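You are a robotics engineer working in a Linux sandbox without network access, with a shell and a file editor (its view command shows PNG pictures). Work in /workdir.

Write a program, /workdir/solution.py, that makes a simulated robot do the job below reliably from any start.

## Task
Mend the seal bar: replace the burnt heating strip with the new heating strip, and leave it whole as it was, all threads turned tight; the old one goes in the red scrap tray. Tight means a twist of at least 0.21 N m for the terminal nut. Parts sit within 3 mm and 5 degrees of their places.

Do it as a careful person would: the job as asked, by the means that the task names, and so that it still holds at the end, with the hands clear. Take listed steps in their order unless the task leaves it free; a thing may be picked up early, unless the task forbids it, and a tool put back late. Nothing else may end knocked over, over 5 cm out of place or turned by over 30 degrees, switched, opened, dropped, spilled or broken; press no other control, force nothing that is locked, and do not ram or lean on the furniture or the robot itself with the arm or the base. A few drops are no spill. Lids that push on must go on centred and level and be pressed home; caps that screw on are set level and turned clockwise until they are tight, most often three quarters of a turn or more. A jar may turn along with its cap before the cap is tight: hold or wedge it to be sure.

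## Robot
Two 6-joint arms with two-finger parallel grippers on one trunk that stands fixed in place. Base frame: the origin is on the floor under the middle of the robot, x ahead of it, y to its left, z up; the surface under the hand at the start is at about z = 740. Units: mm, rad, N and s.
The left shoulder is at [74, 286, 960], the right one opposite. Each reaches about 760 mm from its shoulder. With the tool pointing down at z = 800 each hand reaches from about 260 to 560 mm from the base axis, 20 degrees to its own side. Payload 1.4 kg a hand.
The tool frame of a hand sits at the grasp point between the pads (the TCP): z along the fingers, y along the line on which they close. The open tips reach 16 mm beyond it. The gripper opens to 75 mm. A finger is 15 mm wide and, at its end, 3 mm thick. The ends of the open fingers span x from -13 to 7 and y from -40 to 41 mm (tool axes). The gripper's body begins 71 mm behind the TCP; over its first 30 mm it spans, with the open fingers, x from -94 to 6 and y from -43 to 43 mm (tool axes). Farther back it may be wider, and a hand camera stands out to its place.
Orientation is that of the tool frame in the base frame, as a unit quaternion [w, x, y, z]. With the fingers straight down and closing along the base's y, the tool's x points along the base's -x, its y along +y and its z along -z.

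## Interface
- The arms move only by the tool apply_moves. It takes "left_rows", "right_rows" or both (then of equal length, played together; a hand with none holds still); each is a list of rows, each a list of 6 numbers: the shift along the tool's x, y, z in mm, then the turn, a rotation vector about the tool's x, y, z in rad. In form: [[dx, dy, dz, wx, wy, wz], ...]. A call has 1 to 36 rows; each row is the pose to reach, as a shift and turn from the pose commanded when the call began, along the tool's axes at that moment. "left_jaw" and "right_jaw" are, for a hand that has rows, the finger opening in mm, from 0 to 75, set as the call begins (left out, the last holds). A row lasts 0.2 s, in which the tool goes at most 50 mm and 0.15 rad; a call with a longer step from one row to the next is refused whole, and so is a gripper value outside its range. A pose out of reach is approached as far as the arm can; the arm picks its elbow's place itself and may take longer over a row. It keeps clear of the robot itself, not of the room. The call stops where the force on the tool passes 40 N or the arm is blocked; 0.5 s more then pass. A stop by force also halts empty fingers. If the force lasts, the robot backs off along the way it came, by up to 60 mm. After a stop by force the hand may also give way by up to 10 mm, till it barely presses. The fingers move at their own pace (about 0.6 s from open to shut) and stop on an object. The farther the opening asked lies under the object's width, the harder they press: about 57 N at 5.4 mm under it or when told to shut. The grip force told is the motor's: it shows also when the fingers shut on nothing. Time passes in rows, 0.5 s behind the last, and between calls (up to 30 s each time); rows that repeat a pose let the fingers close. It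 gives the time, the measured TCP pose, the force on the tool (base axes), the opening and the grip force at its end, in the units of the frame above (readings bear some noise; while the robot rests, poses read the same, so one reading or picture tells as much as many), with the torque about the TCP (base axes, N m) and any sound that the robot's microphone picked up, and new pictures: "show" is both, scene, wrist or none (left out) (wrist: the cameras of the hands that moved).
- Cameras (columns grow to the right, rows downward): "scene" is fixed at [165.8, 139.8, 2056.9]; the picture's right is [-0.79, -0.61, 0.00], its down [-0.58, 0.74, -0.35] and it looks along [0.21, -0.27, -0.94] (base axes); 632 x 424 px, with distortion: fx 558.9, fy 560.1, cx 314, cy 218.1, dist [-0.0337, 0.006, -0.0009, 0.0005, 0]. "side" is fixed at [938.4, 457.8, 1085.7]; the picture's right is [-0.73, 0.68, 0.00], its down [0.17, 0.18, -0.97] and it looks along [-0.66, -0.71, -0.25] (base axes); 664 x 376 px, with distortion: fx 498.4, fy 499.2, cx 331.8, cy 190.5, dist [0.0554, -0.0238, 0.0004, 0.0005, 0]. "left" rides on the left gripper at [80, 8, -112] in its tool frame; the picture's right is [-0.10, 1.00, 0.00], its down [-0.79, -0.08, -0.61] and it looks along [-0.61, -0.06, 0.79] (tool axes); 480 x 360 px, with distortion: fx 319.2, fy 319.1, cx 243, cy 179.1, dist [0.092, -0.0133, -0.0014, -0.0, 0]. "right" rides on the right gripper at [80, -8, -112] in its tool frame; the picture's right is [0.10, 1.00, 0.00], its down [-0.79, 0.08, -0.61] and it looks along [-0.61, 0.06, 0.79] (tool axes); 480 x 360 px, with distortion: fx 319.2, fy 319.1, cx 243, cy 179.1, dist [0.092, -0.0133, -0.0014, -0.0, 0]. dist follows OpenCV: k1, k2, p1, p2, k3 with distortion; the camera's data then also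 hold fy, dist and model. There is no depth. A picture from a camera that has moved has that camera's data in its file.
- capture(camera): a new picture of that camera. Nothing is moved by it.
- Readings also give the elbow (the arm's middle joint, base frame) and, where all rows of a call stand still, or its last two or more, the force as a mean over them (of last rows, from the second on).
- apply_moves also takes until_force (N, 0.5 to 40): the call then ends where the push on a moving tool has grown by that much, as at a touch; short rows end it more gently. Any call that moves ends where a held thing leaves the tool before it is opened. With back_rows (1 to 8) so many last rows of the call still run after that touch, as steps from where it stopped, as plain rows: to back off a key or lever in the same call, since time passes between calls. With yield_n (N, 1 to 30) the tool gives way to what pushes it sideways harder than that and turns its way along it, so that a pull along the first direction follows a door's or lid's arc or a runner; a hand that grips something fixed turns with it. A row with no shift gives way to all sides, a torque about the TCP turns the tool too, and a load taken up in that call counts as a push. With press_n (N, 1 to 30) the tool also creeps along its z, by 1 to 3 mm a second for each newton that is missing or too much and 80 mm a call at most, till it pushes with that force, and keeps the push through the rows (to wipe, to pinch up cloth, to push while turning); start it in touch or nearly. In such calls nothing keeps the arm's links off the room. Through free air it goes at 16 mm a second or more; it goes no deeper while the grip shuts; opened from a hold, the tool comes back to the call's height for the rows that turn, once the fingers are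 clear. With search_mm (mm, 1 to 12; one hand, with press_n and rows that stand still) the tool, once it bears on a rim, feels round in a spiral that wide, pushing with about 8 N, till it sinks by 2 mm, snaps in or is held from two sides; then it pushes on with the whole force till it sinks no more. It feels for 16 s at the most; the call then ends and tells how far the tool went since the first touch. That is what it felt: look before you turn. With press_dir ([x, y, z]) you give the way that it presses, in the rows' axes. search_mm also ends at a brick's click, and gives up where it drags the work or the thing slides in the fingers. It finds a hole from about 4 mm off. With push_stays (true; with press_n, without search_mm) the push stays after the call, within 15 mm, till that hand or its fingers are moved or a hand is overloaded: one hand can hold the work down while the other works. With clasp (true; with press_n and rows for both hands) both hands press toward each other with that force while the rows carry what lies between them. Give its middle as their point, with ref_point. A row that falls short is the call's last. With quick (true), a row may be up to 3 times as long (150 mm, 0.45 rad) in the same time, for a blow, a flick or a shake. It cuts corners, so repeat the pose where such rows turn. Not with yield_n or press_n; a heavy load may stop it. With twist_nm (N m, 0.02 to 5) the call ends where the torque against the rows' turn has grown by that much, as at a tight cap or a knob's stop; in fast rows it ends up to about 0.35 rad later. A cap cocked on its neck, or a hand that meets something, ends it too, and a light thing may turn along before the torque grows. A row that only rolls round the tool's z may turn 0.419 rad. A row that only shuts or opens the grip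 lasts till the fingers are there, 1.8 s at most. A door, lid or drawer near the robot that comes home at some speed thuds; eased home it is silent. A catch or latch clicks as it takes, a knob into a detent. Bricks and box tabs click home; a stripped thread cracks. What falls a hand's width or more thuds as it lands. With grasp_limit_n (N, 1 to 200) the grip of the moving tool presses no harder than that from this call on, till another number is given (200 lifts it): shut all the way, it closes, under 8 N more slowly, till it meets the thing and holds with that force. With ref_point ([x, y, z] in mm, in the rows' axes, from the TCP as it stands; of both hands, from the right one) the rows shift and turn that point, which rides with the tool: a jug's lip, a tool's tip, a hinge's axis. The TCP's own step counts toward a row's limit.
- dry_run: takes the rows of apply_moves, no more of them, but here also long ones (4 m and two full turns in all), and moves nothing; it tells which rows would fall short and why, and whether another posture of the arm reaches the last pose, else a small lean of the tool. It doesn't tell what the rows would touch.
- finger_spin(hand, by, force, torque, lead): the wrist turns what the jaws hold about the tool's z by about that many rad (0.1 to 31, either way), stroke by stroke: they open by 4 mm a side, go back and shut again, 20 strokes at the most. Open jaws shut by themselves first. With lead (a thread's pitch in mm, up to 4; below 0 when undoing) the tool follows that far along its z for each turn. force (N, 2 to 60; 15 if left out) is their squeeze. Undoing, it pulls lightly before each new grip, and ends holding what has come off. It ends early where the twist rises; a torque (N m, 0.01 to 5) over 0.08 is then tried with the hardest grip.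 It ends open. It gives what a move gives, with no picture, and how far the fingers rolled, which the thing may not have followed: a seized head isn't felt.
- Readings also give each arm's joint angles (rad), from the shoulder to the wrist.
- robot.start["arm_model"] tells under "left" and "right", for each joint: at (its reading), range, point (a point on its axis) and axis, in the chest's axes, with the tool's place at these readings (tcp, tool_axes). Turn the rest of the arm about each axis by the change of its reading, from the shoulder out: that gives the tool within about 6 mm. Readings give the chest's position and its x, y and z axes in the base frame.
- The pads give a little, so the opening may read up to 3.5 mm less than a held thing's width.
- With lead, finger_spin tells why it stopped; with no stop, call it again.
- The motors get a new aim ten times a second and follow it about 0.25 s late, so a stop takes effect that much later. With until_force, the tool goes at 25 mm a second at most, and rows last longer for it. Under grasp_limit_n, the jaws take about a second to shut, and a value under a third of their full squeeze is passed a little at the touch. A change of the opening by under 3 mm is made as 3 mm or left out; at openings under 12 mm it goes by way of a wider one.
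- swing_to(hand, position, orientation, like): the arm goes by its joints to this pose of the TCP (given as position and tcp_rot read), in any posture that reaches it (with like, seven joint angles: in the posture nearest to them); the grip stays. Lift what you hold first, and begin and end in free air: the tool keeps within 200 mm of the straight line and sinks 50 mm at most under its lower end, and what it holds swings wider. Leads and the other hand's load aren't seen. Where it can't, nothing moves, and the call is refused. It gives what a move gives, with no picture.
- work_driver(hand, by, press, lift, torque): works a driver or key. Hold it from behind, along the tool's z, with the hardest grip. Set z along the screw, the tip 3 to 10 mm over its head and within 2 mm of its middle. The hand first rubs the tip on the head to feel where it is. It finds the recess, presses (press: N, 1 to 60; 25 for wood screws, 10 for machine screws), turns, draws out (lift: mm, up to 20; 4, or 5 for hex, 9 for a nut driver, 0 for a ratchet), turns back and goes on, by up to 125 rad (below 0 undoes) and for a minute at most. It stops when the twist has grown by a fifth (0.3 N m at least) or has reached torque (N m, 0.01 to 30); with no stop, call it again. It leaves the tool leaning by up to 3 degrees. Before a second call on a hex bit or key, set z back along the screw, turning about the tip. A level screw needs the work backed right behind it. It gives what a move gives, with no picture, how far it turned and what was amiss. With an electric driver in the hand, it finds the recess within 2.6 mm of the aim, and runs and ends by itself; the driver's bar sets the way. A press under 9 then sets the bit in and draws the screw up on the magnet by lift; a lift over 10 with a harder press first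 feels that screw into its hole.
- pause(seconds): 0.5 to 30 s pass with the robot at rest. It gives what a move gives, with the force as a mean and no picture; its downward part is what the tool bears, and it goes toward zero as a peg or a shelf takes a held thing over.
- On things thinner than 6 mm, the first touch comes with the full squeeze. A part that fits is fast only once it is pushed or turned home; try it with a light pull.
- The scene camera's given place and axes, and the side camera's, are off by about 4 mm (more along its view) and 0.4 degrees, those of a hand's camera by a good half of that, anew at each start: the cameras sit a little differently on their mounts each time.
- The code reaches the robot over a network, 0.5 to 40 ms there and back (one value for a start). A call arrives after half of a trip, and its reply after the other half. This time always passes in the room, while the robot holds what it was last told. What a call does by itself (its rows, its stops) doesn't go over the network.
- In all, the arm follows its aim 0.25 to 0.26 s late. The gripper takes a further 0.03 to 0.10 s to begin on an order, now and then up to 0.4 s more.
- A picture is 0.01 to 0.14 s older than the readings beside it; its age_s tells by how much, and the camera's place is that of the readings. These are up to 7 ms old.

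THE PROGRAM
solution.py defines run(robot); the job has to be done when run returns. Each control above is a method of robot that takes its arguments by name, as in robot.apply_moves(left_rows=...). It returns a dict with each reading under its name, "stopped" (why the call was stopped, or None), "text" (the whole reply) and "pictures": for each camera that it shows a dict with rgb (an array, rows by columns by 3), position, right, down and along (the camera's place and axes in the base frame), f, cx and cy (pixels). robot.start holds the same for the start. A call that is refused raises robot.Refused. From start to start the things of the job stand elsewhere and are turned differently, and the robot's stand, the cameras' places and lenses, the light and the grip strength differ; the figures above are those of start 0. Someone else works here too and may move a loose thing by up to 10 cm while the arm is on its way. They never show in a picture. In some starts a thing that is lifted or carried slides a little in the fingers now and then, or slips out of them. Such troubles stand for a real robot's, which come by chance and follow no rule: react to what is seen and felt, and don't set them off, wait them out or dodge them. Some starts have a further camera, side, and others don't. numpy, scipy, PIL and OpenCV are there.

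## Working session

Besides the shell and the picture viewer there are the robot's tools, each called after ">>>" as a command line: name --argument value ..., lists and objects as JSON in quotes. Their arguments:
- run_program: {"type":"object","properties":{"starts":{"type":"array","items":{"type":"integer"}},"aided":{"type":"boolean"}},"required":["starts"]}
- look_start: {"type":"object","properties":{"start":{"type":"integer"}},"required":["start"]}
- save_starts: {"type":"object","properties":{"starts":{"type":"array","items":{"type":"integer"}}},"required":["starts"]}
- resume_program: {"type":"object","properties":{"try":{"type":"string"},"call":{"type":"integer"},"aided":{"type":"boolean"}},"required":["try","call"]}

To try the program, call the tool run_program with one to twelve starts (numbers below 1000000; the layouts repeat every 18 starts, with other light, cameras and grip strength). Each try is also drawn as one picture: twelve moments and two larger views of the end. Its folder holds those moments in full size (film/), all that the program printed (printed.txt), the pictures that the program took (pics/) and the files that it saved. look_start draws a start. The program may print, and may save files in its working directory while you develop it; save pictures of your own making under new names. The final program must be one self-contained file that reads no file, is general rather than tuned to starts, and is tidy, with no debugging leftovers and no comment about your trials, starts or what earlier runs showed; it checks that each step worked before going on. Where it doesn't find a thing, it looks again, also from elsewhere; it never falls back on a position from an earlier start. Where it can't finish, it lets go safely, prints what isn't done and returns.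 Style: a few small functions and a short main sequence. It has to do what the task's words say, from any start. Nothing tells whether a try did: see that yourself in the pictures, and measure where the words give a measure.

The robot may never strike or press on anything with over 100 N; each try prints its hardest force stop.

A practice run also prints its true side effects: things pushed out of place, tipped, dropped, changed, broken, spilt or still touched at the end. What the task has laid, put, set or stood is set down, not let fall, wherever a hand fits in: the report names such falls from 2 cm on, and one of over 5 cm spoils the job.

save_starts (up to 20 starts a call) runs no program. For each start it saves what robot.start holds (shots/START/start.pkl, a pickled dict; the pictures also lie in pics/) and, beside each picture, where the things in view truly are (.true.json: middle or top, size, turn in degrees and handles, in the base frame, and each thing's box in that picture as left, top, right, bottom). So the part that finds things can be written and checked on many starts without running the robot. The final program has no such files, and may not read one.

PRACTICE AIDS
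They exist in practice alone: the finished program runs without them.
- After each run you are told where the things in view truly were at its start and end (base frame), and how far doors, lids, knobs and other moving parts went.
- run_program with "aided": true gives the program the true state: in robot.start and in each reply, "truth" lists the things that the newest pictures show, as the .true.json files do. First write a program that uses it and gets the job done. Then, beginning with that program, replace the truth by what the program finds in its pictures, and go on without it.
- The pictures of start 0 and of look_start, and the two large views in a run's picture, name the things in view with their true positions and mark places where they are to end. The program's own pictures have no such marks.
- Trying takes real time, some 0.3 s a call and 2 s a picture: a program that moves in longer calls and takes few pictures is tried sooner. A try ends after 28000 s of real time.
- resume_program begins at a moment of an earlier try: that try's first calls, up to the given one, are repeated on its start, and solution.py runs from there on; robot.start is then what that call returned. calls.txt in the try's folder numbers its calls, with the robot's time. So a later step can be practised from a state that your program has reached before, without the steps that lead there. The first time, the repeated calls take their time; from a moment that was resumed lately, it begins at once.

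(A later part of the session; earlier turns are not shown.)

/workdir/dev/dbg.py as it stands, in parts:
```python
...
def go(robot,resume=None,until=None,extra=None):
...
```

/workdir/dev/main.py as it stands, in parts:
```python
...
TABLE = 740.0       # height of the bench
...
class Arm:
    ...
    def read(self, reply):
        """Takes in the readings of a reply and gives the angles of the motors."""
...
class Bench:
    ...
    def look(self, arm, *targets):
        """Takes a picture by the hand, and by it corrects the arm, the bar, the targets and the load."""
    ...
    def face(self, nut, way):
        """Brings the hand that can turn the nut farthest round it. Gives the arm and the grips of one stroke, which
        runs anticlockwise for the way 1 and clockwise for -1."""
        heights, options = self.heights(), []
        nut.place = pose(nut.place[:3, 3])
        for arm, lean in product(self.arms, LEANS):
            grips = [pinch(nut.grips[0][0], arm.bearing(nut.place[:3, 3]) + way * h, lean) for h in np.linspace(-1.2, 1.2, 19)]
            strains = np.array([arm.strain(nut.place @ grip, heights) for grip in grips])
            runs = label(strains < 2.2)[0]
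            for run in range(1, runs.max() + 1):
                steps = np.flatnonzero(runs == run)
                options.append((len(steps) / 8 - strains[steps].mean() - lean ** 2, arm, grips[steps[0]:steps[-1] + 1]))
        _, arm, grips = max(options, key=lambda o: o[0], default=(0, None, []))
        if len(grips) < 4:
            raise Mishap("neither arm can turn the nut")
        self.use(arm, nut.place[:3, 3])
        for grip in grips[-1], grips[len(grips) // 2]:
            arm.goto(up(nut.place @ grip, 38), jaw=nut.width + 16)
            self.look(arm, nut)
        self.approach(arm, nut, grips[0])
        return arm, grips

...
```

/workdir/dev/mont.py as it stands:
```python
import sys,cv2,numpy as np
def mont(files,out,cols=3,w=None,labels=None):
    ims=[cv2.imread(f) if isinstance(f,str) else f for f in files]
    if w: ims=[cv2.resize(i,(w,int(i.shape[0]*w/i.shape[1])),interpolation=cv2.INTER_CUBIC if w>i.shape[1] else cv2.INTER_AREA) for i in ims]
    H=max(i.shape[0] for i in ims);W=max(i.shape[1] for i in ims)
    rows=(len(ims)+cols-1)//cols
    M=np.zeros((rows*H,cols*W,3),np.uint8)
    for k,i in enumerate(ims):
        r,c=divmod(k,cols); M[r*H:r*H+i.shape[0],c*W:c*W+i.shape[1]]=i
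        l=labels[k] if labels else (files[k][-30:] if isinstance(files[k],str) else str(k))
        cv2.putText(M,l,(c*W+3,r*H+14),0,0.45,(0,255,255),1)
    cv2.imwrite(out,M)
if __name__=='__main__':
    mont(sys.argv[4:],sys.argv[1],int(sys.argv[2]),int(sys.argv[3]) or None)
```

```bash
cd /workdir && sed -n 305,640p dev/main.py
```

```text
def fit(view, movers, others, frame, doubt, tries=600):
    """Lays the outline of the movers on the picture, within the doubt about their pose along the axes of the frame.
    Gives the motion that does it, the share of the outline that was found and what that tells about the pose."""
    x, prior = np.zeros(6), np.linalg.inv(doubt)
    for reach in [0, 0] * (tries > 0) + [4, 3, 2.5, 2.5]:
        motion, here = frame @ pose(x[:3], x[3:]) @ inv(frame), frame @ pose(x[:3])
        outline = Outline(view, [part.moved(motion) for part in movers], others)
        if outline.weight.sum() < 6:
            return np.eye(4), 0.0, np.zeros((6, 6))
        if not reach:
            x += outline.guess(here, np.linalg.cholesky(doubt) * (0.4 if x.any() else 1), tries)
            continue
        offset, clear = outline.measure(reach)
        J, step = (outline.motion(here) * outline.across).sum(2).T * view.f, np.zeros(6)
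        for _ in range(6):
            w = outline.weight * clear / (1 + ((offset - J @ step) / (reach / 4)) ** 2)
            info = J.T @ (J * w[:, None])
            step = np.linalg.solve(info + prior, J.T @ (w * offset) - prior @ x)
        x += step
    share = outline.weight @ (clear * (np.abs(offset - J @ step) < 1.2)) / (outline.weight.sum() + 2)
    return frame @ pose(x[:3], x[3:]) @ inv(frame), share, info


def likely_places(view, movers, allowed):
    """Some places for the first mover, in the allowed cells of the map, at which a drawing of all the movers is most
    like the picture; each comes with its likeness."""
    origin = movers[0].place[:3, 3]
    corners = np.concatenate([carry(part.place, solid.corners) for part in movers for solid in part.solids])
    size = int(np.linalg.norm(corners - origin, axis=1).max() / CELL) + 6
    grid = (np.indices((2 * size + 1,) * 2) - size) * CELL
    depth, tones, _ = cast(pose(origin + [0, 0, 5000], (np.pi, 0, 0)), movers, grid.reshape(2, -1).T * [1, -1] / 5000)
    empty, by_hue = (depth > 1e4).reshape(grid.shape[1:]), np.eye(3) - 0.2
    drawing = np.dstack([(tones - tone(GREEN)).reshape(*empty.shape, 3) @ by_hue, distance_transform_edt(empty) < 3])
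    drawing = cv2.GaussianBlur(np.float32(drawing), (0, 0), 0.7)
    seen = np.nan_to_num(view.from_above(origin[2] + 5000 - np.median(depth[depth < 1e4]))) @ by_hue
    seen = np.float32(np.dstack([seen, (seen ** 2).sum(2)]))
    best, yaws = np.zeros((2, *MAP.shape[:2]))
    for yaw in np.arange(0, 2 * np.pi / len(movers[0].turns), 2.0 / size):
        turned = cv2.warpAffine(drawing, cv2.getRotationMatrix2D((size, size), np.degrees(yaw), 1), empty.shape)
        sums = [cv2.filter2D(seen[..., k], -1, turned[..., k]) for k in range(4)]
        likeness = allowed * 2 * sum(sums[:3]) / (sums[3] + (turned[..., :3] ** 2).sum())
        yaws[likeness > best], best = yaw, np.maximum(best, likeness)
    for _ in range(4):
        cell = np.unravel_index(best.argmax(), best.shape)
        if best[cell] > 0.35:
            yield best[cell], flat(*MAP[cell], 0, yaws[cell]) @ flat(*-origin[:2]) @ movers[0].place
        best[np.linalg.norm(MAP - MAP[cell], axis=2) < 20] = 0


def search(view, movers, others, allowed):
    """How surely the picture shows the movers anywhere in the allowed cells, and the motion that brings them there."""
    found = [(0.0, np.eye(4))]
    for likeness, place in likely_places(view, movers, allowed):
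        rough = place @ inv(movers[0].place)
        fine, share, _ = fit(view, [part.moved(rough) for part in movers], others, pose(place[:3, 3]), loose(6, 1.5))
        found.append(((likeness + share) / 2, fine @ rough))
    return max(found, key=lambda f: f[0])


# ---------------------------------------------------------------- the arms

class Errors:
    """Learns from sightings how far a hand truly is from where it is read: a Gaussian process over offsets of the
    joints, which change with the posture and partly with each move, and over an offset of the whole stand."""
    FIXED = np.r_[np.radians([1, 1, 1, 2, 2.5, 3]), 8, 8, 4, np.radians([0.1, 0.1, 1])] ** 2
    BY_POSTURE = np.r_[np.radians([0.15, 0.3, 0.3, 0.4, 0.4, 0.4]), np.zeros(6)] ** 2
    PASSING = np.r_[np.radians([0.1, 0.08, 0.08, 0.15, 0.25, 0.25]), np.zeros(6)] ** 2

    def __init__(self):
        self.states, self.errors, self.noises = [np.zeros((0, 6)), np.zeros(0), np.zeros((0, 6, 12))], [], []
        self.inverse, self.weights = np.zeros((0, 0)), np.zeros(0)

    def kinship(self, a, b):
        apart = ((a[0][:, None] - b[0]) ** 2).sum(2)[..., None]
        fresh = 0.7 ** np.abs(a[1][:, None] - b[1])[..., None]
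        shared = self.FIXED + self.BY_POSTURE * np.exp(-apart) + self.PASSING * np.exp(-10 * apart) * fresh
        blocks = (a[2][:, None] * shared[:, :, None]) @ b[2].transpose(0, 2, 1)
        return blocks.transpose(0, 2, 1, 3).reshape(6 * len(a[0]), 6 * len(b[0]))

    def mean(self, state):
        return self.kinship(state, self.states) @ self.weights

    def doubt(self, state):
        k = self.kinship(state, self.states)
        return self.kinship(state, state) - k @ self.inverse @ k.T

    def learn(self, state, error, noise):
        self.states = [np.concatenate(pair)[-120:] for pair in zip(self.states, state)]
        self.errors, self.noises = [*self.errors, error][-120:], [*self.noises, noise][-120:]
        self.inverse = np.linalg.inv(self.kinship(self.states, self.states) + block_diag(*self.noises))
        self.weights = self.inverse @ np.concatenate(self.errors)


class Arm:
    """One arm. Its goals are true poses of the tool; it allows for the errors of its readings and for friction."""
    JOINTS = [0, 1, 3, 4, 5, 6]
    PLAY = 0.003    # backlash of the first joint

    def __init__(self, robot, side, waiting):
        start, model = robot.start, robot.start["arm_model"][side]
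        chest = pose(start["chest position"], Rotation.from_matrix(np.transpose(start["chest axes"])).as_matrix())
        self.robot, self.side, self.waiting = robot, side, waiting
        self.zero, self.limits, axes, points = (np.array(model[k])[self.JOINTS] for k in ("at", "range", "axis", "point"))
        self.axes, self.points = unit(axes @ chest[:3, :3].T), carry(chest, points)
        self.tool = chest @ pose(model["tcp"], Rotation.from_matrix(np.transpose(model["tool_axes"])).as_matrix())
        self.errors, self.moves, self.bias, self.link = Errors(), 0, np.zeros(6), self.zero[0]
        self.load, self.hold, self.tucked = None, None, False
        self.aim = self.read(start)
        self.mount = inv(self.where()) @ View(start["pictures"][side]).place

    def chain(self, q):
        """The tool's pose as read at the joint angles q, and its Jacobian."""
        T, axes, points = np.eye(4), [], []
        for axis, point, R in zip(self.axes, self.points, Rotation.from_rotvec(self.axes * (q - self.zero)[:, None]).as_matrix()):
            axes.append(T[:3, :3] @ axis)
            points.append(carry(T, point))
            T = T @ pose(point - R @ point, R)
        T = T @ self.tool
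        return T, np.c_[np.cross(axes, T[:3, 3] - np.array(points)), axes].T

    def solve(self, goal, q, rounds=30):
        """Joint angles near q at which the tool is read at the goal, and by how much they miss it."""
        scale = np.array([1, 1, 1, 200, 200, 200.0])
        for _ in range(rounds):
            T, J = self.chain(q)
            miss, J = gap(goal, T) * scale, J * scale[:, None]
            if np.linalg.norm(miss) < 0.02:
                break
            step = np.linalg.solve(J.T @ J + 9 * np.eye(6), J.T @ miss)
            q = np.clip(q + step * min(1, 0.5 / np.abs(step).max()), *self.limits.T)
            q[2] = max(q[2], 0.3)
        return q, np.linalg.norm(miss)

    def bearing(self, p):
        return np.arctan2(p[1] - self.points[0, 1], p[0] - self.points[0, 0])

    def strain(self, T, heights):
        """How badly a pose of the tool suits the arm: stretched, twisted, near the robot or near other things."""
        camera, *palm = carry(T, [(97, 0, -111), (-94, 35, -56), (-94, -35, -56)])
        bearing = self.bearing(T[:3, 3])
        backwards = (flat(yaw=-bearing) @ T)[1, 1] < -0.3
        far = np.linalg.norm(carry(T, (0, 0, -200))[:2] - self.points[0, :2]) > 540
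        if backwards or far or T[0, 3] < BEAM[0] + 20 or (camera[::2] < BEAM).all():
            return np.inf
        q, miss = self.solve(T, np.array([bearing * self.axes[0, 2], 0.6, 1.4, 1.0, np.pi / 2, 0]), 12)
        if miss > 0.5 or (np.abs(q[:, None] - self.limits) < 0.17).any():
            return np.inf
        cramped = any(p[2] < heights[cell_of(p)] + 5 for p in (camera, *palm))
        return 6 * max(0, 1.2 - q[2]) ** 2 + 0.15 * q[5] ** 2 + (max(0, 260 - T[0, 3]) / 70) ** 2 + 3 * cramped

    def read(self, reply):
        """Takes in the readings of a reply and gives the angles of the motors."""
        def get(name):
            return np.array(reply[f"{self.side}_{name}"], float)
        T = pose(get("position"), Rotation.from_quat(np.roll(get("tcp_rot"), -1)).as_matrix())
        motors = self.solve(T, get("joint angles")[self.JOINTS])[0]
        self.link = np.clip(self.link, motors[0] - self.PLAY, motors[0] + self.PLAY)
        self.q, self.opening, self.twist = np.r_[self.link, motors[1:]], float(get("opening")), get("moment")[2]
        self.place_load()
        return motors

    def state(self, q):
        T, J = self.chain(q)
        return q[None], np.array([self.moves]), np.c_[J, levered(T[:3, 3] - [400, 0, TABLE])][None]

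    def where(self):
        return nudge(self.chain(self.q)[0], self.errors.mean(self.state(self.q)))

    def place_load(self):
        if self.load:
            self.load.place = self.where() @ self.hold

    def hand(self):
        T = self.where()
        return [Part("finger", FINGERS[s], T @ flat(y=s * self.opening / 2)) for s in ENDS] + [Part("palm", PALM, T)]

    def track(self, goals, pace):
        """The joint angles along a way through the goals that curves round the shoulder."""
        T, q, path, shoulder = self.where(), self.q, [], self.points[0]
        for goal in goals:
            a, b, v = self.bearing(T[:3, 3]), self.bearing(goal[:3, 3]), gap(goal, T)
            start, end = inv(flat(*shoulder, a)) @ T, inv(flat(*shoulder, b)) @ goal
            count = int(max(np.linalg.norm(v[:3]) / pace, np.linalg.norm(v[3:]) / 0.14)) + 1
            for k in np.arange(1, count + 1) / count:
                point = flat(*shoulder, a + (b - a) * k) @ nudge(start, gap(end, start) * k)
                for _ in range(2):
                    q, miss = self.solve(nudge(point, -self.errors.mean(self.state(q))), q)
                if miss > 25:
                    raise Mishap(f"the {self.side} arm cannot reach its goal")
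                path.append(q)
            T = goal
        return path

    def led(self, path):
        """Adds to each joint the lead that its friction asks for."""
        reach = np.linalg.norm(self.where()[:2, 3] - self.points[0, :2])
        slack = np.array([6.5, 3 + 0.025 * reach, 7, 5, 5.7, 5.3]) * 1e-3
        lead, aims = np.clip(self.aim - self.bias - self.q, -slack, slack), []
        for before, q in zip([self.q] + path, path):
            lead = np.clip(lead + (q - before) / 0.0015 * slack, -slack, slack)
            aims.append(q + lead + self.bias)
        return aims

    def split(self, a, b):
        v = gap(self.chain(a)[0], self.chain(b)[0])
        if np.linalg.norm(v[:3]) < 48 and np.linalg.norm(v[3:]) < 0.148:
            return [b]
        return self.split(a, (a + b) / 2) + self.split((a + b) / 2, b)

    def send(self, aims, **options):
        """Plays the aims of the joints as rows. Gives why they were stopped, if they were."""
        steps = [q for a, b in zip([self.aim] + aims, aims) for q in self.split(a, b)]
        for first in range(0, len(steps), 36):
            back, batch = inv(self.chain(self.aim)[0]), steps[first:first + 36]
            rows = [gap(back @ self.chain(q)[0], np.eye(4)).round(7).tolist() for q in batch]
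            reply = self.robot.apply_moves(**{f"{self.side}_rows": rows}, **options)
            for q in [] if reply["stopped"] else batch:
                self.link = np.clip(self.link, q[0] - 2 * self.PLAY, q[0] + 2 * self.PLAY)
            self.moves += 1
            motors = self.read(reply)
            self.aim = motors if reply["stopped"] else batch[-1]
            if reply["stopped"]:
                return reply["stopped"]
        return None

    def move(self, *goals, pace=35.0, jaw=None, twist=None):
        """Sets the fingers, if asked to, and then passes through the goals. Only a given twist may cut that short."""
        path, options = self.track(goals, pace), {}
        if jaw is not None:
            options[f"{self.side}_jaw"] = float(jaw)
        if twist:
            options["twist_nm"] = twist
        stopped = self.send([self.aim] * (jaw is not None) + self.led(path), **options)
        if stopped and not twist:
            raise Mishap(stopped)
        return path

    def goto(self, *goals, **options):
        """A move through free air, from which the arm also learns how it sags."""
        before = self.q
        target = self.move(*goals, **options)[-1]
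        self.bias += 0.2 * np.clip(target - self.q, -0.006, 0.006) * (np.abs(self.q - before) > 0.004)

    def rise(self, pace=20.0):
        """Straight up, till the fingertips or what they hold can pass over everything on the bench."""
        lowest = self.load.place[2, 3] if self.load else self.where()[2, 3] - 15
        if lowest < TABLE + CARRY - 5:
            self.move(up(self.where(), TABLE + CARRY - lowest), pace=pace)

    def folded(self, bearing):
        return flat(*self.points[0, :2], 0, bearing) @ pinch((190, 0, TABLE + 250))

    def tuck(self, aside=0.0):
        """Folds the arm up near its shoulder, out of the way of the other arm and of the scene camera."""
        self.rise()
        self.goto(self.folded(self.bearing(self.where()[:3, 3])), self.folded(self.waiting + aside), pace=45)
        self.tucked = True

    def picture(self):
        view = View(self.robot.capture(camera=self.side)["pictures"][self.side], self.where() @ self.mount)
        if not self.errors.errors:
            T, hand = self.where(), self.hand()
            motion, share, _ = fit(view, hand[:2], hand[2:], pose(view.place[:3, 3], T[:3, :3]), leeway(2.5, 2.5, 2.5, 0, 0, 0))
            if share > 0.35:
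                self.mount = inv(motion @ T) @ view.place
                view.place = T @ self.mount
        return view

    def sight(self, view, movers, others, doubt, tries=600):
        """Fits standing parts to a picture of this hand's camera and shares the misfit out between the arm's error and
        the parts' place. Gives the motion that corrects that place, or None if the picture does not show them."""
        T, place, state = self.where(), movers[0].place, self.state(self.q)
        lever = levered(T[:3, 3] - place[:3, 3])
        theirs = lever @ doubt @ lever.T
        mine = 2 * self.errors.doubt(state) + leeway(0.4, 0.4, 0.4, 0.15, 0.15, 0.15)
        motion, share, info = fit(view, movers, others + self.hand(), pose(T[:3, 3]), mine + theirs, tries)
        if share < SEEN:
            return None
        noise = np.linalg.inv(info + np.linalg.inv(leeway(50, 50, 50, 10, 10, 10))) + leeway(0.15, 0.15, 0.15, 0.05, 0.05, 0.05)
        self.errors.learn(state, gap(inv(motion) @ T, self.chain(self.q)[0]), noise + theirs)
        self.place_load()
        view.place = self.where() @ self.mount
        free = np.diag(doubt) > np.diag(leeway(0.2, 0.2, 0.2, 0.01, 0.01, 0.01))
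        return nudge(place, gap(self.where() @ inv(T) @ motion @ place, place) * free) @ inv(place)

    def sight_load(self, view, others):
        """Finds how the load sits in the fingers; it may have slid."""
        frame, others = self.where() @ flat(z=12), others + self.hand()
        fits = [fit(view, [self.load], others, frame, leeway(slide, 0.4, slide, 0.7, slide, 0.7), 1000) for slide in (1.5, 5)]
        motion, share, _ = fits[int(fits[1][1] > fits[0][1] + 0.08)]
        if share < SEEN:
            raise Mishap(f"the {self.load.name} is not seen in the fingers")
        self.hold = inv(self.where()) @ motion @ self.load.place
        self.place_load()


# ---------------------------------------------------------------- the bench

class Bench:
    """What is on the bench, and what the arms can do with it."""

    def __init__(self, robot):
        self.robot, self.arms = robot, [Arm(robot, "left", 0.0), Arm(robot, "right", -1.45)]
        self.jig, self.bar = Part("jig", JIG), Part("seal bar", BAR, seat=flat())
        self.tray, self.rest = Part("scrap tray", TRAY), Part("strip rest", REST)
        self.new = Part("new strip", NEW_STRIP, width=14, grips=[((-134, 0, -4), 0)], seat=flat(z=36))
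        self.old = Part("burnt strip", OLD_STRIP, width=14, grips=[((x, 0, -3), 0) for x in (-40, 40, 100)], seat=flat(z=36))
        self.cover = Part("cover", COVER, width=22, grips=[((-120, 0, 4), 0)], seat=flat(z=27))
        self.clamps = [Part("end clamp", CLAMP, turns=1, width=26, grips=[((2, 0, 4), 0), ((2, 0, 4), np.pi)],
                            seat=flat(end * STUD, 0, 40, np.pi * (end > 0))) for end in ENDS]
        self.nuts = [Part("terminal nut", NUT, turns=12, width=28, grips=[((0, 0, 6.5), 0)], seat=flat(end * STUD, 0, 54))
                     for end in ENDS]
        self.mounted = [self.bar, self.old, self.cover, *self.clamps, *self.nuts]
        self.parts, self.strange = [], np.zeros(MAP.shape[:2])

    def but(self, *parts):
        return [part for part in self.parts if part not in parts]

    def heights(self):
        """For each cell of the map, the top of the highest thing within 30 mm; unknown things count as tall."""
        top = TABLE + 300.0 * self.strange
        for part in self.parts:
            for solid in part.solids:
                corners, inside = carry(part.place, solid.corners), np.zeros(top.shape, np.uint8)
                cv2.fillConvexPoly(inside, cv2.convexHull(np.int32([cell_of(c)[::-1] for c in corners])), 1)
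                top = np.maximum(top, inside * corners[:, 2].max())
        return cv2.dilate(top, cv2.getStructuringElement(cv2.MORPH_ELLIPSE, (2 * int(30 / CELL) + 1,) * 2))

    # ------------------------------------------------------------ looking

    def overviews(self):
        """Pictures of the whole bench: by the scene camera with the idle arms tucked away, and with them elsewhere."""
        for aside in (0.0, -0.7):
            for arm in self.arms:
                if not arm.load and (aside or not arm.tucked):
```

View /workdir/view/m1.png

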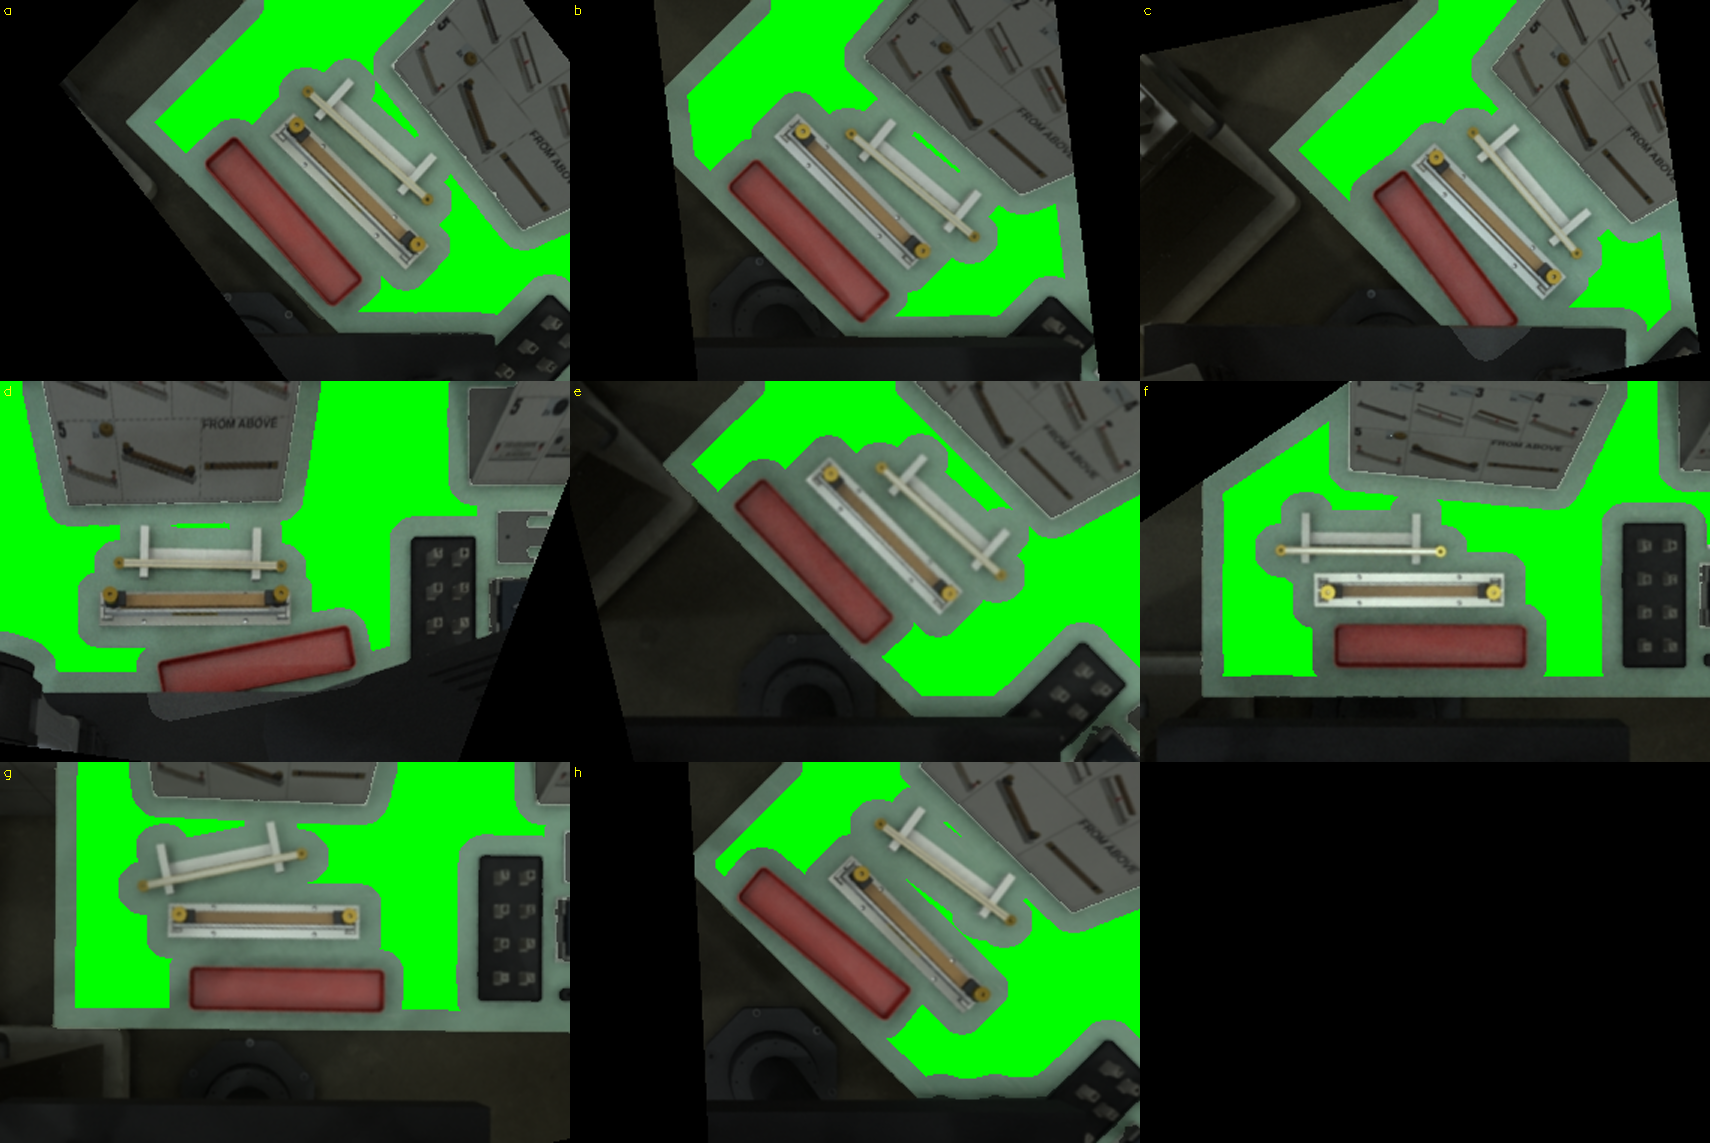

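```bash
cd /workdir && cat > solution.py <<'E'
import sys
sys.path.insert(0,'/workdir/dev')
import dbg
def run(robot):
    dbg.go(robot)
E
```

```text
(no output)
```

>>> run_program --starts '[4]' --aided true

```text
start 4: the program ran to its end; ended at 494 s after 202 calls; force stops 0; side effects: none; picture: runs/015_start4/film.png
truly, at the start (base frame, mm): new heating strip middle [443.0, -176.0, 756.0], turned -134.0 degrees; non-stick cover middle [368.0, -135.0, 775.0], turned -135.0 degrees; end clamp middle [475.0, -29.0, 787.0], turned -135.0 degrees; end clamp middle [262.0, -242.0, 787.0], turned 45.0 degrees; terminal nut middle [480.0, -23.0, 802.0], turned -135.0 degrees; terminal nut middle [257.0, -247.0, 802.0], turned -135.0 degrees; scrap top [215.0, -108.0, 744.0], turned -142.0 degrees; seal bar middle [368.0, -135.0, 775.0], turned -135.0 degrees; red scrap tray middle [215.0, -108.0, 752.0], turned -142.0 degrees; strip rest middle [461.0, -194.0, 747.0], turned -134.0 degrees; leaflet middle [606.0, -345.0, 873.0], turned -132.0 degrees; figure seven type block middle [104.0, -525.0, 761.0], turned -135.0 degrees; type tray middle [16.0, -473.0, 746.0], turned -135.0 degrees; figure two type block middle [22.0, -514.0, 761.0], turned -135.0 degrees; figure four type block middle [68.0, -561.0, 761.0], turned -135.0 degrees
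truly, at the end (base frame, mm): new heating strip middle [443.0, -176.0, 756.0], turned -134.0 degrees; non-stick cover middle [369.0, -137.0, 775.0], turned -135.0 degrees; end clamp middle [477.0, -30.0, 787.0], turned -128.0 degrees; end clamp middle [263.0, -242.0, 787.0], turned 42.0 degrees; terminal nut middle [438.0, 43.0, 748.0], turned -165.0 degrees; terminal nut middle [257.0, -247.0, 808.0], turned 68.0 degrees; scrap top [215.0, -108.0, 744.0], turned -142.0 degrees; red scrap tray middle [215.0, -108.0, 752.0], turned -142.0 degrees; seal bar middle [369.0, -135.0, 775.0], turned -135.0 degrees; strip rest middle [461.0, -194.0, 747.0], turned -134.0 degrees; type tray middle [16.0, -473.0, 746.0], turned -135.0 degrees; leaflet middle [606.0, -345.0, 873.0], turned -132.0 degrees; figure two type block middle [22.0, -514.0, 761.0], turned -135.0 degrees
FAILED Mishap('the end clamp is not seen at its place')
```

```bash
cd /workdir; cut -c1-230 runs/015_start4/dbg.txt | awk 'NR<75'; echo ...; tail -22 runs/015_start4/dbg.txt | cut -c1-230
```

```text
STEP 0 find the parts n=0 t=0
  search jig 0.81 [ 379. -132.  740.] 45.4
  search scrap tray 0.63 [ 225.9 -105.3  740. ] 38.1
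  search new strip 0.77 [ 454.2 -172.1  754. ] 46.6
  search strip rest 0.76 [ 472.  -189.2  740. ] 46.5
  truth [('new heati', [443.0, -176.0, 756.0], -134.0, 0), ('non-stick', [368.0, -135.0, 775.0], -135.0, 0), ('end clamp', [475.0, -29.0, 787.0], -135.0, 0), ('end clamp', [262.0, -242.0, 787.0], 45.0, 0), ('terminal ', [480.0, -2
STEP 1 unscrew a nut n=3 t=0
  fingers 0.90 (2.6 -1.1 -1.3|-0.0 0.0 -0.0)
  look 6  | jig 0.81 arm(6.0 2.2 -0.3|1.9 0.6 -3.9) | seal bar 0.74 0.3 0.2 0.0 -0.0°
  look 8  | jig 0.80 arm(1.3 -1.5 -1.0|-0.3 -0.2 -0.1) | seal bar 0.68 -0.5 0.1 0.0 -0.2° | terminal  0.76 -0.1 0.3 -0.9 -0.0°
  look 10  | jig 0.79 arm(-1.0 0.2 -1.0|0.0 0.2 0.0) | terminal  0.75 0.3 0.2 0.1 -0.0°
  look 12  | jig 0.79 arm(-0.1 2.9 -0.6|0.8 -0.3 -0.3) | seal bar 0.76 -0.4 0.4 -0.0 0.0° | terminal  0.75 0.7 -0.9 -0.7 -0.0°
  look 14  | jig 0.79 arm(-0.0 0.8 -0.1|0.1 -0.1 -0.1) | seal bar 0.72 0.3 -0.3 0.0 0.1° | terminal  0.81 0.4 -0.4 -0.6 0.0°
    move 15 r (0.1 -0.1 -1.6|-0.1 0.3 -0.2) F [-1.  -0.2  0. ] M -0.02 jaw 45.0
  face right lean 22 19
    move 16 r (-0.7 -0.2 -1.4|-0.0 0.3 0.2) F [-7.8 -4.  -1.3] M -0.08 jaw 26.2
    move 17 r (-0.7 0.3 -0.5|0.1 0.2 0.1) F [-3.9 -3.7 -0.3] M 0.05 jaw 40.4
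    move 18 r (-0.5 0.3 -1.1|0.2 0.2 0.1) F [-8.9 -3.3 -0.4] M -0.10 jaw 26.7
    move 19 r (-0.6 0.9 0.1|0.0 -0.0 0.0) F [-1.  -0.9 -0.8] M 0.04 jaw 39.8
    move 20 r (-0.2 -0.4 -0.5|-0.1 0.2 -0.2) F [-7.4 -3.2  1. ] M -0.06 jaw 26.7
    move 21 r (-0.5 0.8 -0.6|0.1 0.3 0.1) F [-4.7 -4.7  0.6] M 0.06 jaw 39.8
    move 22 r (-0.5 0.4 -0.6|0.3 0.2 -0.1) F [-8.  -3.3  0.3] M -0.02 jaw 26.2
    move 23 r (-0.6 1.1 -0.4|0.1 0.2 0.0) F [-3.9 -4.7  0.5] M 0.07 jaw 40.4
    move 24 r (-0.3 0.3 -0.1|0.3 0.1 -0.3) F [-0.5  1.5 -0.7] M -0.05 jaw 26.8
    move 25 r (0.5 1.3 -0.8|0.1 -0.1 0.2) F [-6.1 -4.   0.3] M 0.04 jaw 39.9
    move 26 r (-0.2 -0.1 -1.2|0.0 0.2 -0.0) F [-8.3 -4.1  0.4] M 0.02 jaw 26.2
    move 27 r (-0.1 0.9 -0.7|0.1 0.2 0.3) F [-4.  -4.7  0.2] M 0.04 jaw 40.2
    move 28 r (-0.4 0.5 -0.9|0.3 0.2 0.1) F [-9.9 -3.6  0.3] M -0.09 jaw 26.8
    move 29 r (-0.3 0.9 0.1|0.1 0.3 -0.0) F [-6.9 -6.4 -0.4] M 0.04 jaw 39.8
    move 30 r (-0.3 0.3 -0.1|0.3 -0.0 -0.0) F [-6.3 -2.  -0.2] M -0.04 jaw 26.6
    move 31 r (-0.9 1.1 -0.3|0.1 0.2 0.0) F [-5.5 -5.5  0.2] M 0.09 jaw 39.4
    move 32 r (-0.4 -0.3 -0.4|0.1 -0.0 -0.1) F [-2.5  0.7 -1.3] M -0.07 jaw 26.6
    move 33 r (0.0 2.1 0.4|0.2 -0.1 0.1) F [ 0.4 -0.5 -0.3] M 0.03 jaw 39.4
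    move 34 r (-0.3 0.0 -0.2|0.1 0.1 0.0) F [-6.9 -2.1 -0.6] M -0.05 jaw 26.8
    move 35 r (-0.7 0.5 -0.3|0.2 0.1 0.1) F [-3.9 -3.8  0.2] M 0.06 jaw 39.8
    move 36 r (-0.5 0.5 -0.5|0.2 0.4 0.2) F [-7.2 -4.1  0.2] M -0.06 jaw 26.2
    move 37 r (-0.4 0.7 -0.4|0.1 0.0 0.1) F [-4.8 -4.4 -0.6] M 0.03 jaw 40.2
    move 38 r (-0.6 0.4 -0.3|0.3 0.2 -0.0) F [-1.9  0.  -0.2] M -0.09 jaw 26.8
    move 39 r (-0.5 1.3 -0.1|0.0 0.1 0.0) F [-4.9 -4.4 -0.9] M 0.08 jaw 39.9
    move 40 r (-0.1 -0.3 -0.2|0.0 0.1 -0.3) F [-5.8 -2.5  0.9] M -0.05 jaw 26.4
    move 41 r (-0.7 0.5 -0.0|0.2 0.1 0.0) F [-5.4 -4.  -0.7] M 0.06 jaw 40.4
    move 42 r (-0.6 0.5 -0.3|0.4 0.1 0.0) F [-6.  -2.1  0.5] M -0.06 jaw 26.7
    move 43 r (-0.4 1.3 -0.6|0.3 0.2 0.2) F [-5.1 -5.3 -0.3] M 0.03 jaw 39.8
    move 44 r (-0.2 -0.0 -0.8|0.1 -0.0 -0.1) F [-8.9 -3.6 -0.4] M -0.08 jaw 26.6
    move 45 r (0.1 0.5 0.2|0.1 -0.1 0.3) F [-7.1 -5.9 -0.5] M 0.04 jaw 39.6
    move 46 r (-1.0 1.3 -0.1|0.5 0.5 0.0) F [-7.7 -2.9  0.5] M -0.07 jaw 26.4
    move 47 r (-0.5 1.0 0.1|0.2 0.2 0.2) F [-3.9 -3.4  0.8] M 0.06 jaw 40.4
    move 48 r (-1.0 1.4 -0.4|0.6 0.4 -0.1) F [-1.  0.  0.] M -0.09 jaw 26.8
    move 49 r (-0.0 1.0 -0.1|0.2 0.1 -0.0) F [-2.9 -3.3  0.1] M 0.06 jaw 39.9
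    move 50 r (-0.8 1.0 -1.0|0.4 0.4 0.0) F [-6.9 -2.  -0.2] M -0.08 jaw 26.4
  look 52  | jig 0.65 arm(0.7 -0.9 0.1|-0.2 -0.1 -0.2) | seal bar 0.44 | end clamp 0.72 0.0 -0.6 0.0 1.5° | terminal  0.71 -0.5 0.1 0.5 0.0°
  truth [('new heati', [443.0, -176.0, 756.0], -134.0, 0), ('non-stick', [369.0, -136.0, 775.0], -135.0, 0), ('end clamp', [476.0, -29.0, 787.0], -134.0, 0), ('end clamp', [263.0, -241.0, 787.0], 45.0, 0), ('terminal ', [481.0, -2
STEP 2 lay it aside n=52 t=0
  plan 0.3s right lean 22 grip [-4.4  0.  20.6] to [450.  50. 740.] 45
  look 54  | jig 0.82 arm(-0.6 0.2 -0.2|0.0 0.1 0.1) | seal bar 0.54 0.1 -0.1 0.0 -0.1° | terminal  0.75 0.2 0.7 -0.9 -0.0°
  look 56  | jig 0.75 arm(-0.0 0.1 0.5|-0.0 -0.1 0.0) | seal bar 0.77 0.0 0.2 0.0 -0.1° | terminal  0.77 0.3 0.3 -0.5 0.0°
    move 57 r (0.3 -1.0 0.0|-0.1 0.3 -0.1) F [1.9 1.  0.4] M 0.04 jaw 44.4
    move 58 r  F [-0.9  0.4  1.8] M 0.02 jaw 26.8
    move 59 r (-0.6 -0.2 -1.1|-0.2 0.4 0.1) F [ 3.7  2.2 -2.6] M 0.06 jaw 26.8
  look 60  | jig 0.80 arm(-0.1 -0.5 -0.4|-0.1 0.0 0.0) | seal bar 0.70 -0.2 0.2 0.0 -0.1° | load 0.85 0.85 (-1.2 0.2 0.9|0.0 1.3 -0.0) at [159.1  -1.3  88.1]
  look 63  | jig 0.74 arm(0.1 -1.6 0.1|-0.2 0.0 0.0) | seal bar 0.71 -0.2 0.2 0.0 -0.1° | load 0.79 0.79 (-0.3 0.0 0.3|-0.0 -0.6 0.0)
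    move 64 r (-1.7 -0.8 2.8|-0.3 -0.1 0.1) F [-1.  -2.1  3.4] M 0.02 jaw 26.8
  look 67  | jig 0.72 arm(-0.1 -1.0 -0.8|-0.2 0.1 0.0) | seal bar 0.66 -0.2 0.2 0.0 -0.1° | terminal  0.60 -3.0 -2.2 0.0 -0.0°
  truth [('new heati', [443.0, -176.0, 756.0], -134.0, 0), ('non-stick', [369.0, -136.0, 775.0], -135.0, 0), ('end clamp', [476.0, -29.0, 787.0], -133.0, 0), ('end clamp', [263.0, -241.0, 787.0], 45.0, 0), ('terminal ', [438.0, 43
STEP 3 unscrew a nut n=67 t=0
  look 70  | jig 0.78 arm(1.8 0.3 1.4|-0.0 -0.4 -0.0) | seal bar 0.54 0.5 0.2 -0.0 -0.1° | terminal  0.70 1.5 -1.3 -2.1 0.0°
  look 72  | jig 0.75 arm(0.9 -0.2 0.4|-0.1 -0.1 0.2) | seal bar 0.46 0.0 -0.1 0.0 0.1° | terminal  0.68 0.2 -0.2 0.8 0.0°
  look 74  | jig 0.69 arm(-0.2 1.3 -0.3|0.3 0.1 0.2) | seal bar 0.60 -0.1 -0.2 0.0 0.0° | terminal  0.68 0.3 -0.1 -0.1 0.0°
  look 76  | jig 0.87 arm(0.3 -0.5 0.1|-0.1 -0.1 -0.2) | seal bar 0.42 | terminal  0.66 -0.1 0.1 0.1 0.0°
    move 77 r (-0.4 0.6 0.1|0.0 0.0 0.4) F [0.5 0.4 1.5] M -0.02 jaw 43.9
  face right lean 0 6
    move 78 r (-1.3 1.0 0.2|0.3 -0.2 -0.3) F [ 3.3  1.3 -1.6] M -0.09 jaw 26.8
    move 79 r (0.1 -0.4 0.1|-0.1 -0.1 0.0) F [-1.3 -0.4  0.2] M 0.08 jaw 39.9
    move 80 r (-1.2 0.9 0.4|0.2 -0.0 -0.5) F [ 0.1 -1.5  0.9] M -0.04 jaw 26.7
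...
    move 200 r (-1.3 0.9 0.2|0.4 0.5 -0.1) F [0.4 2.  0.2] M -0.07 jaw 26.2
  look 202  | jig 0.81 arm(0.9 -1.2 0.5|-0.3 -0.3 -0.1) | seal bar 0.59 0.7 -0.3 0.0 0.1° | end clamp 0.45
Traceback (most recent call last):
  File "/workdir/dev/dbg.py", line 98, in go
    step(*parts)
    ~~~~^^^^^^^^
  File "/workdir/dev/main.py", line 889, in unscrew
    if self.nut_height(arm, nut) < NUT_TURNS - 2:
       ~~~~~~~~~~~~~~~^^^^^^^^^^
  File "/workdir/dev/main.py", line 880, in nut_height
    self.look(arm, self.clamps[self.nuts.index(nut)], nut)
    ~~~~~~~~~^^^^^^^^^^^^^^^^^^^^^^^^^^^^^^^^^^^^^^^^^^^^^
  File "/workdir/dev/dbg.py", line 40, in <lambda>
    setattr(cls,name,lambda *a,**k:f(old,*a,**k))
                                   ~^^^^^^^^^^^^
  File "/workdir/dev/dbg.py", line 66, in _
    try: return old(B,A,*t)
                ~~~^^^^^^^^
  File "/workdir/dev/main.py", line 684, in look
    raise Mishap(f"the {part.name} is not seen at its place")
main.Mishap: the end clamp is not seen at its place
```

```bash
cd /workdir && python dev/mont.py view/a.png 3 640 runs/015_start4/ov_{052,067,070,074,076,202}.jpg; wc -l dev/main.py; head -30 runs/015_start4/calls.txt | cut -c1-150; ls runs/015_start4/film
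```

```text
933 dev/main.py
1 2.2 s apply_moves
2 5.7 s apply_moves
3 5.7 s capture
4 18.6 s apply_moves
5 20.7 s apply_moves
6 20.7 s capture
7 23.9 s apply_moves
8 23.9 s capture
9 26.6 s apply_moves
10 26.6 s capture
11 29.4 s apply_moves
12 29.4 s capture
13 30.8 s apply_moves
14 30.8 s capture
15 32.2 s apply_moves
16 36.7 s apply_moves
17 41.5 s apply_moves
18 46.0 s apply_moves
19 50.8 s apply_moves
20 55.3 s apply_moves
21 60.1 s apply_moves
22 64.8 s apply_moves
23 69.7 s apply_moves
24 74.2 s apply_moves
25 79.0 s apply_moves
26 83.7 s apply_moves
27 88.5 s apply_moves
28 93.1 s apply_moves
29 97.9 s apply_moves
30 102.4 s apply_moves
00_0s.png
01_24s.png
02_46s.png
03_84s.png
04_121s.png
05_149s.png
06_186s.png
07_221s.png
08_275s.png
09_343s.png
10_401s.png
11_494s.png
```

View /workdir/view/a.png

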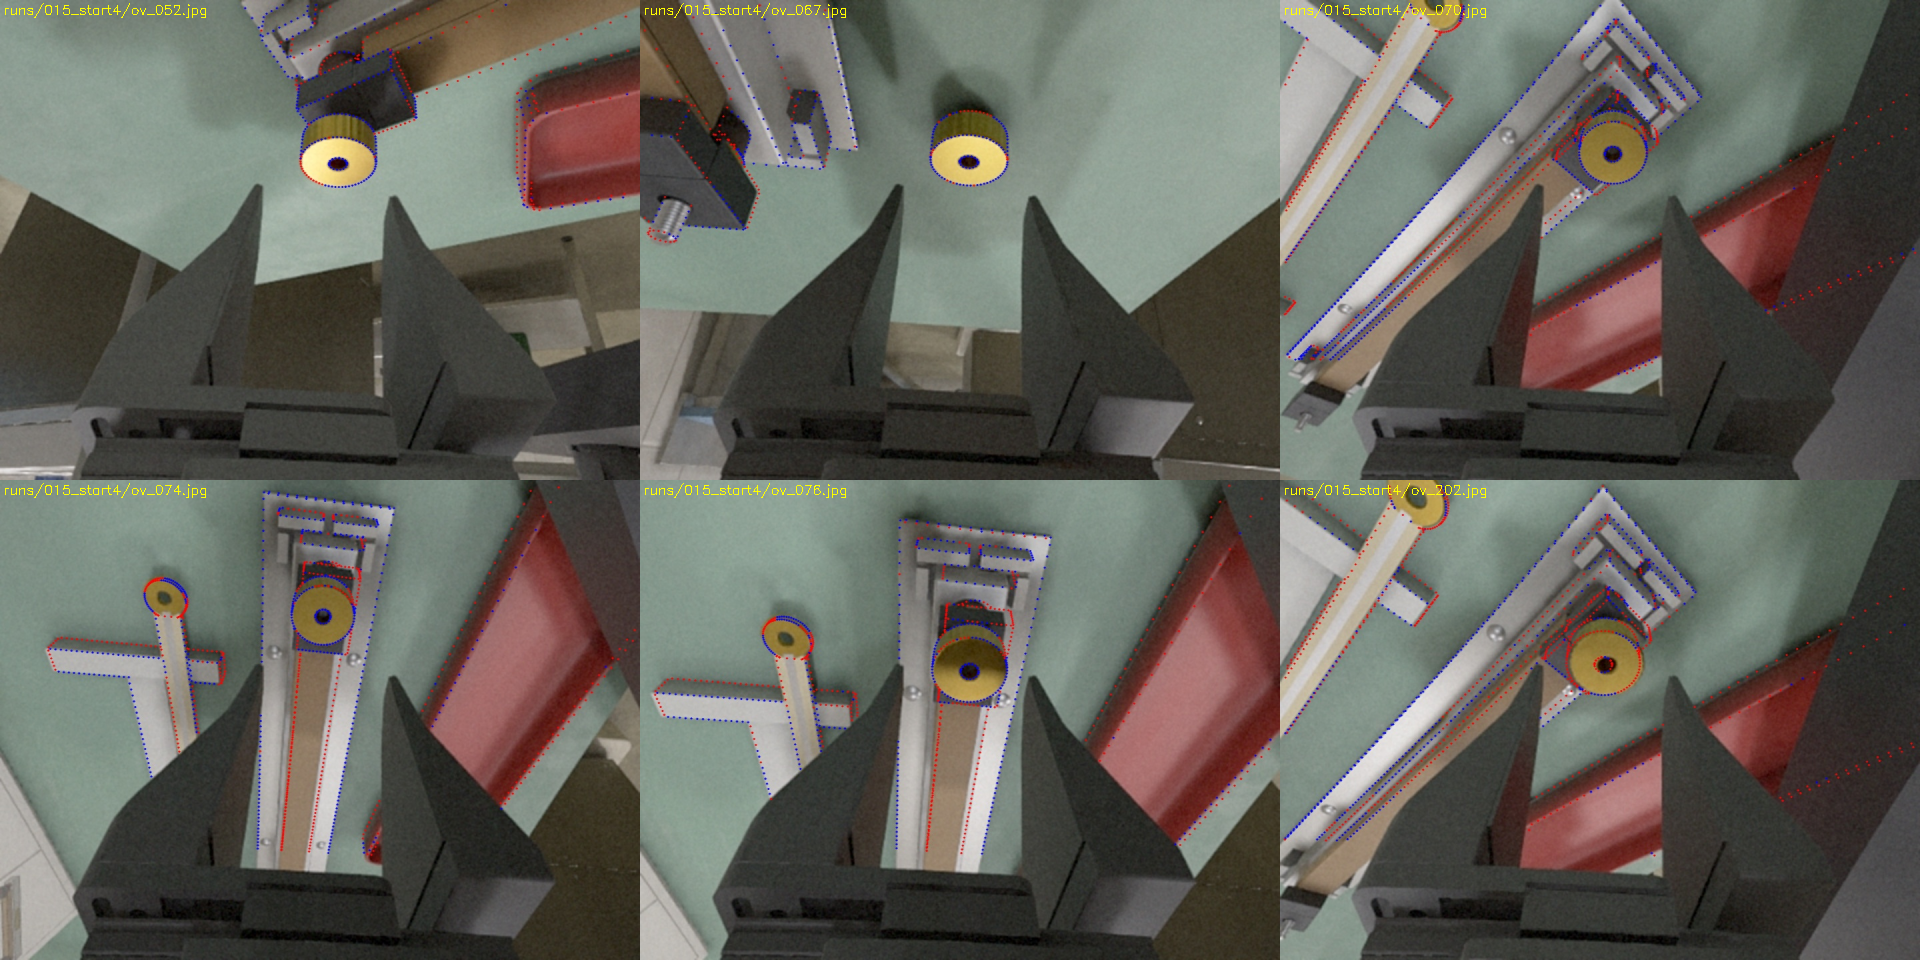

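```bash
cd /workdir && python - <<'E'
import re
s=open('dev/main.py').read()
s=s.replace("top = TABLE + 300.0 * self.strange","top = TABLE + 100.0 * self.strange")
s=s.replace('''        self.look(arm, self.clamps[self.nuts.index(nut)], nut)
''','''        self.look(arm, nut)
''')
open('dev/main.py','w').write(s)
E
cat > solution.py <<'E'
import sys
sys.path.insert(0,'/workdir/dev')
import dbg
def run(robot):
    dbg.go(robot,resume=('015_start4',67))
E
cat > dev/show.sh <<'E'
#!/bin/bash
# compact view of a dbg.txt: drops the routine nut strokes
f=/workdir/runs/$1/dbg.txt
awk -v from=${2:-0} -v to=${3:-99} '/^STEP/{k=$2; nut=($0~/unscrew|tighten/); c=0} {if(k<from||k>to)next} /^    move/{if(nut){c++; buf[c%6]=$0; if(c<=3)print; next}} {if(nut&&c>3){for(i=(c-5>4?c-5:4);i<=c;i++)print buf[i%6]; c=0} print}' $f | cut -c1-${4:-250}
E
chmod +x dev/show.sh
```

```text
(no output)
```

>>> resume_program --try "015_start4" --call 67 --aided true

```text
start 4: the program ran to its end; ended at 405 s after 55 calls; force stops 0; side effects: sb nut is still touched; picture: runs/016_start4/film.png
truly, at the start (base frame, mm): new heating strip middle [443.0, -176.0, 756.0], turned -134.0 degrees; non-stick cover middle [368.0, -135.0, 775.0], turned -135.0 degrees; end clamp middle [475.0, -29.0, 787.0], turned -135.0 degrees; end clamp middle [262.0, -242.0, 787.0], turned 45.0 degrees; terminal nut middle [480.0, -23.0, 802.0], turned -135.0 degrees; terminal nut middle [257.0, -247.0, 802.0], turned -135.0 degrees; scrap top [215.0, -108.0, 744.0], turned -142.0 degrees; seal bar middle [368.0, -135.0, 775.0], turned -135.0 degrees; red scrap tray middle [215.0, -108.0, 752.0], turned -142.0 degrees; strip rest middle [461.0, -194.0, 747.0], turned -134.0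 degrees; leaflet middle [606.0, -345.0, 873.0], turned -132.0 degrees; figure seven type block middle [104.0, -525.0, 761.0], turned -135.0 degrees; type tray middle [16.0, -473.0, 746.0], turned -135.0 degrees; figure two type block middle [22.0, -514.0, 761.0], turned -135.0 degrees; figure four type block middle [68.0, -561.0, 761.0], turned -135.0 degrees
truly, at the end (base frame, mm): new heating strip middle [443.0, -176.0, 756.0], turned -134.0 degrees; non-stick cover middle [370.0, -137.0, 775.0], turned -135.0 degrees; end clamp middle [476.0, -30.0, 787.0], turned -132.0 degrees; end clamp middle [263.0, -242.0, 787.0], turned 44.0 degrees; terminal nut middle [438.0, 43.0, 748.0], turned -165.0 degrees; terminal nut middle [258.0, -248.0, 837.0], turned 179.0 degrees; scrap top [215.0, -108.0, 744.0], turned -142.0 degrees; red scrap tray middle [215.0, -108.0, 752.0], turned -142.0 degrees; seal bar middle [369.0, -135.0, 775.0], turned -135.0 degrees; strip rest middle [461.0, -194.0, 747.0], turned -134.0 degrees; figure seven type block middle [104.0, -525.0, 761.0], turned -135.0 degrees; type tray middle [16.0, -473.0, 746.0], turned -135.0 degrees; leaflet middle [606.0, -345.0, 873.0], turned -132.0 degrees; figure two type block middle [22.0, -514.0, 761.0], turned -135.0 degrees; figure four type block middle [68.0, -561.0, 761.0], turned -135.0 degrees
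FAILED Mishap('the terminal nut is not seen in the fingers')
```

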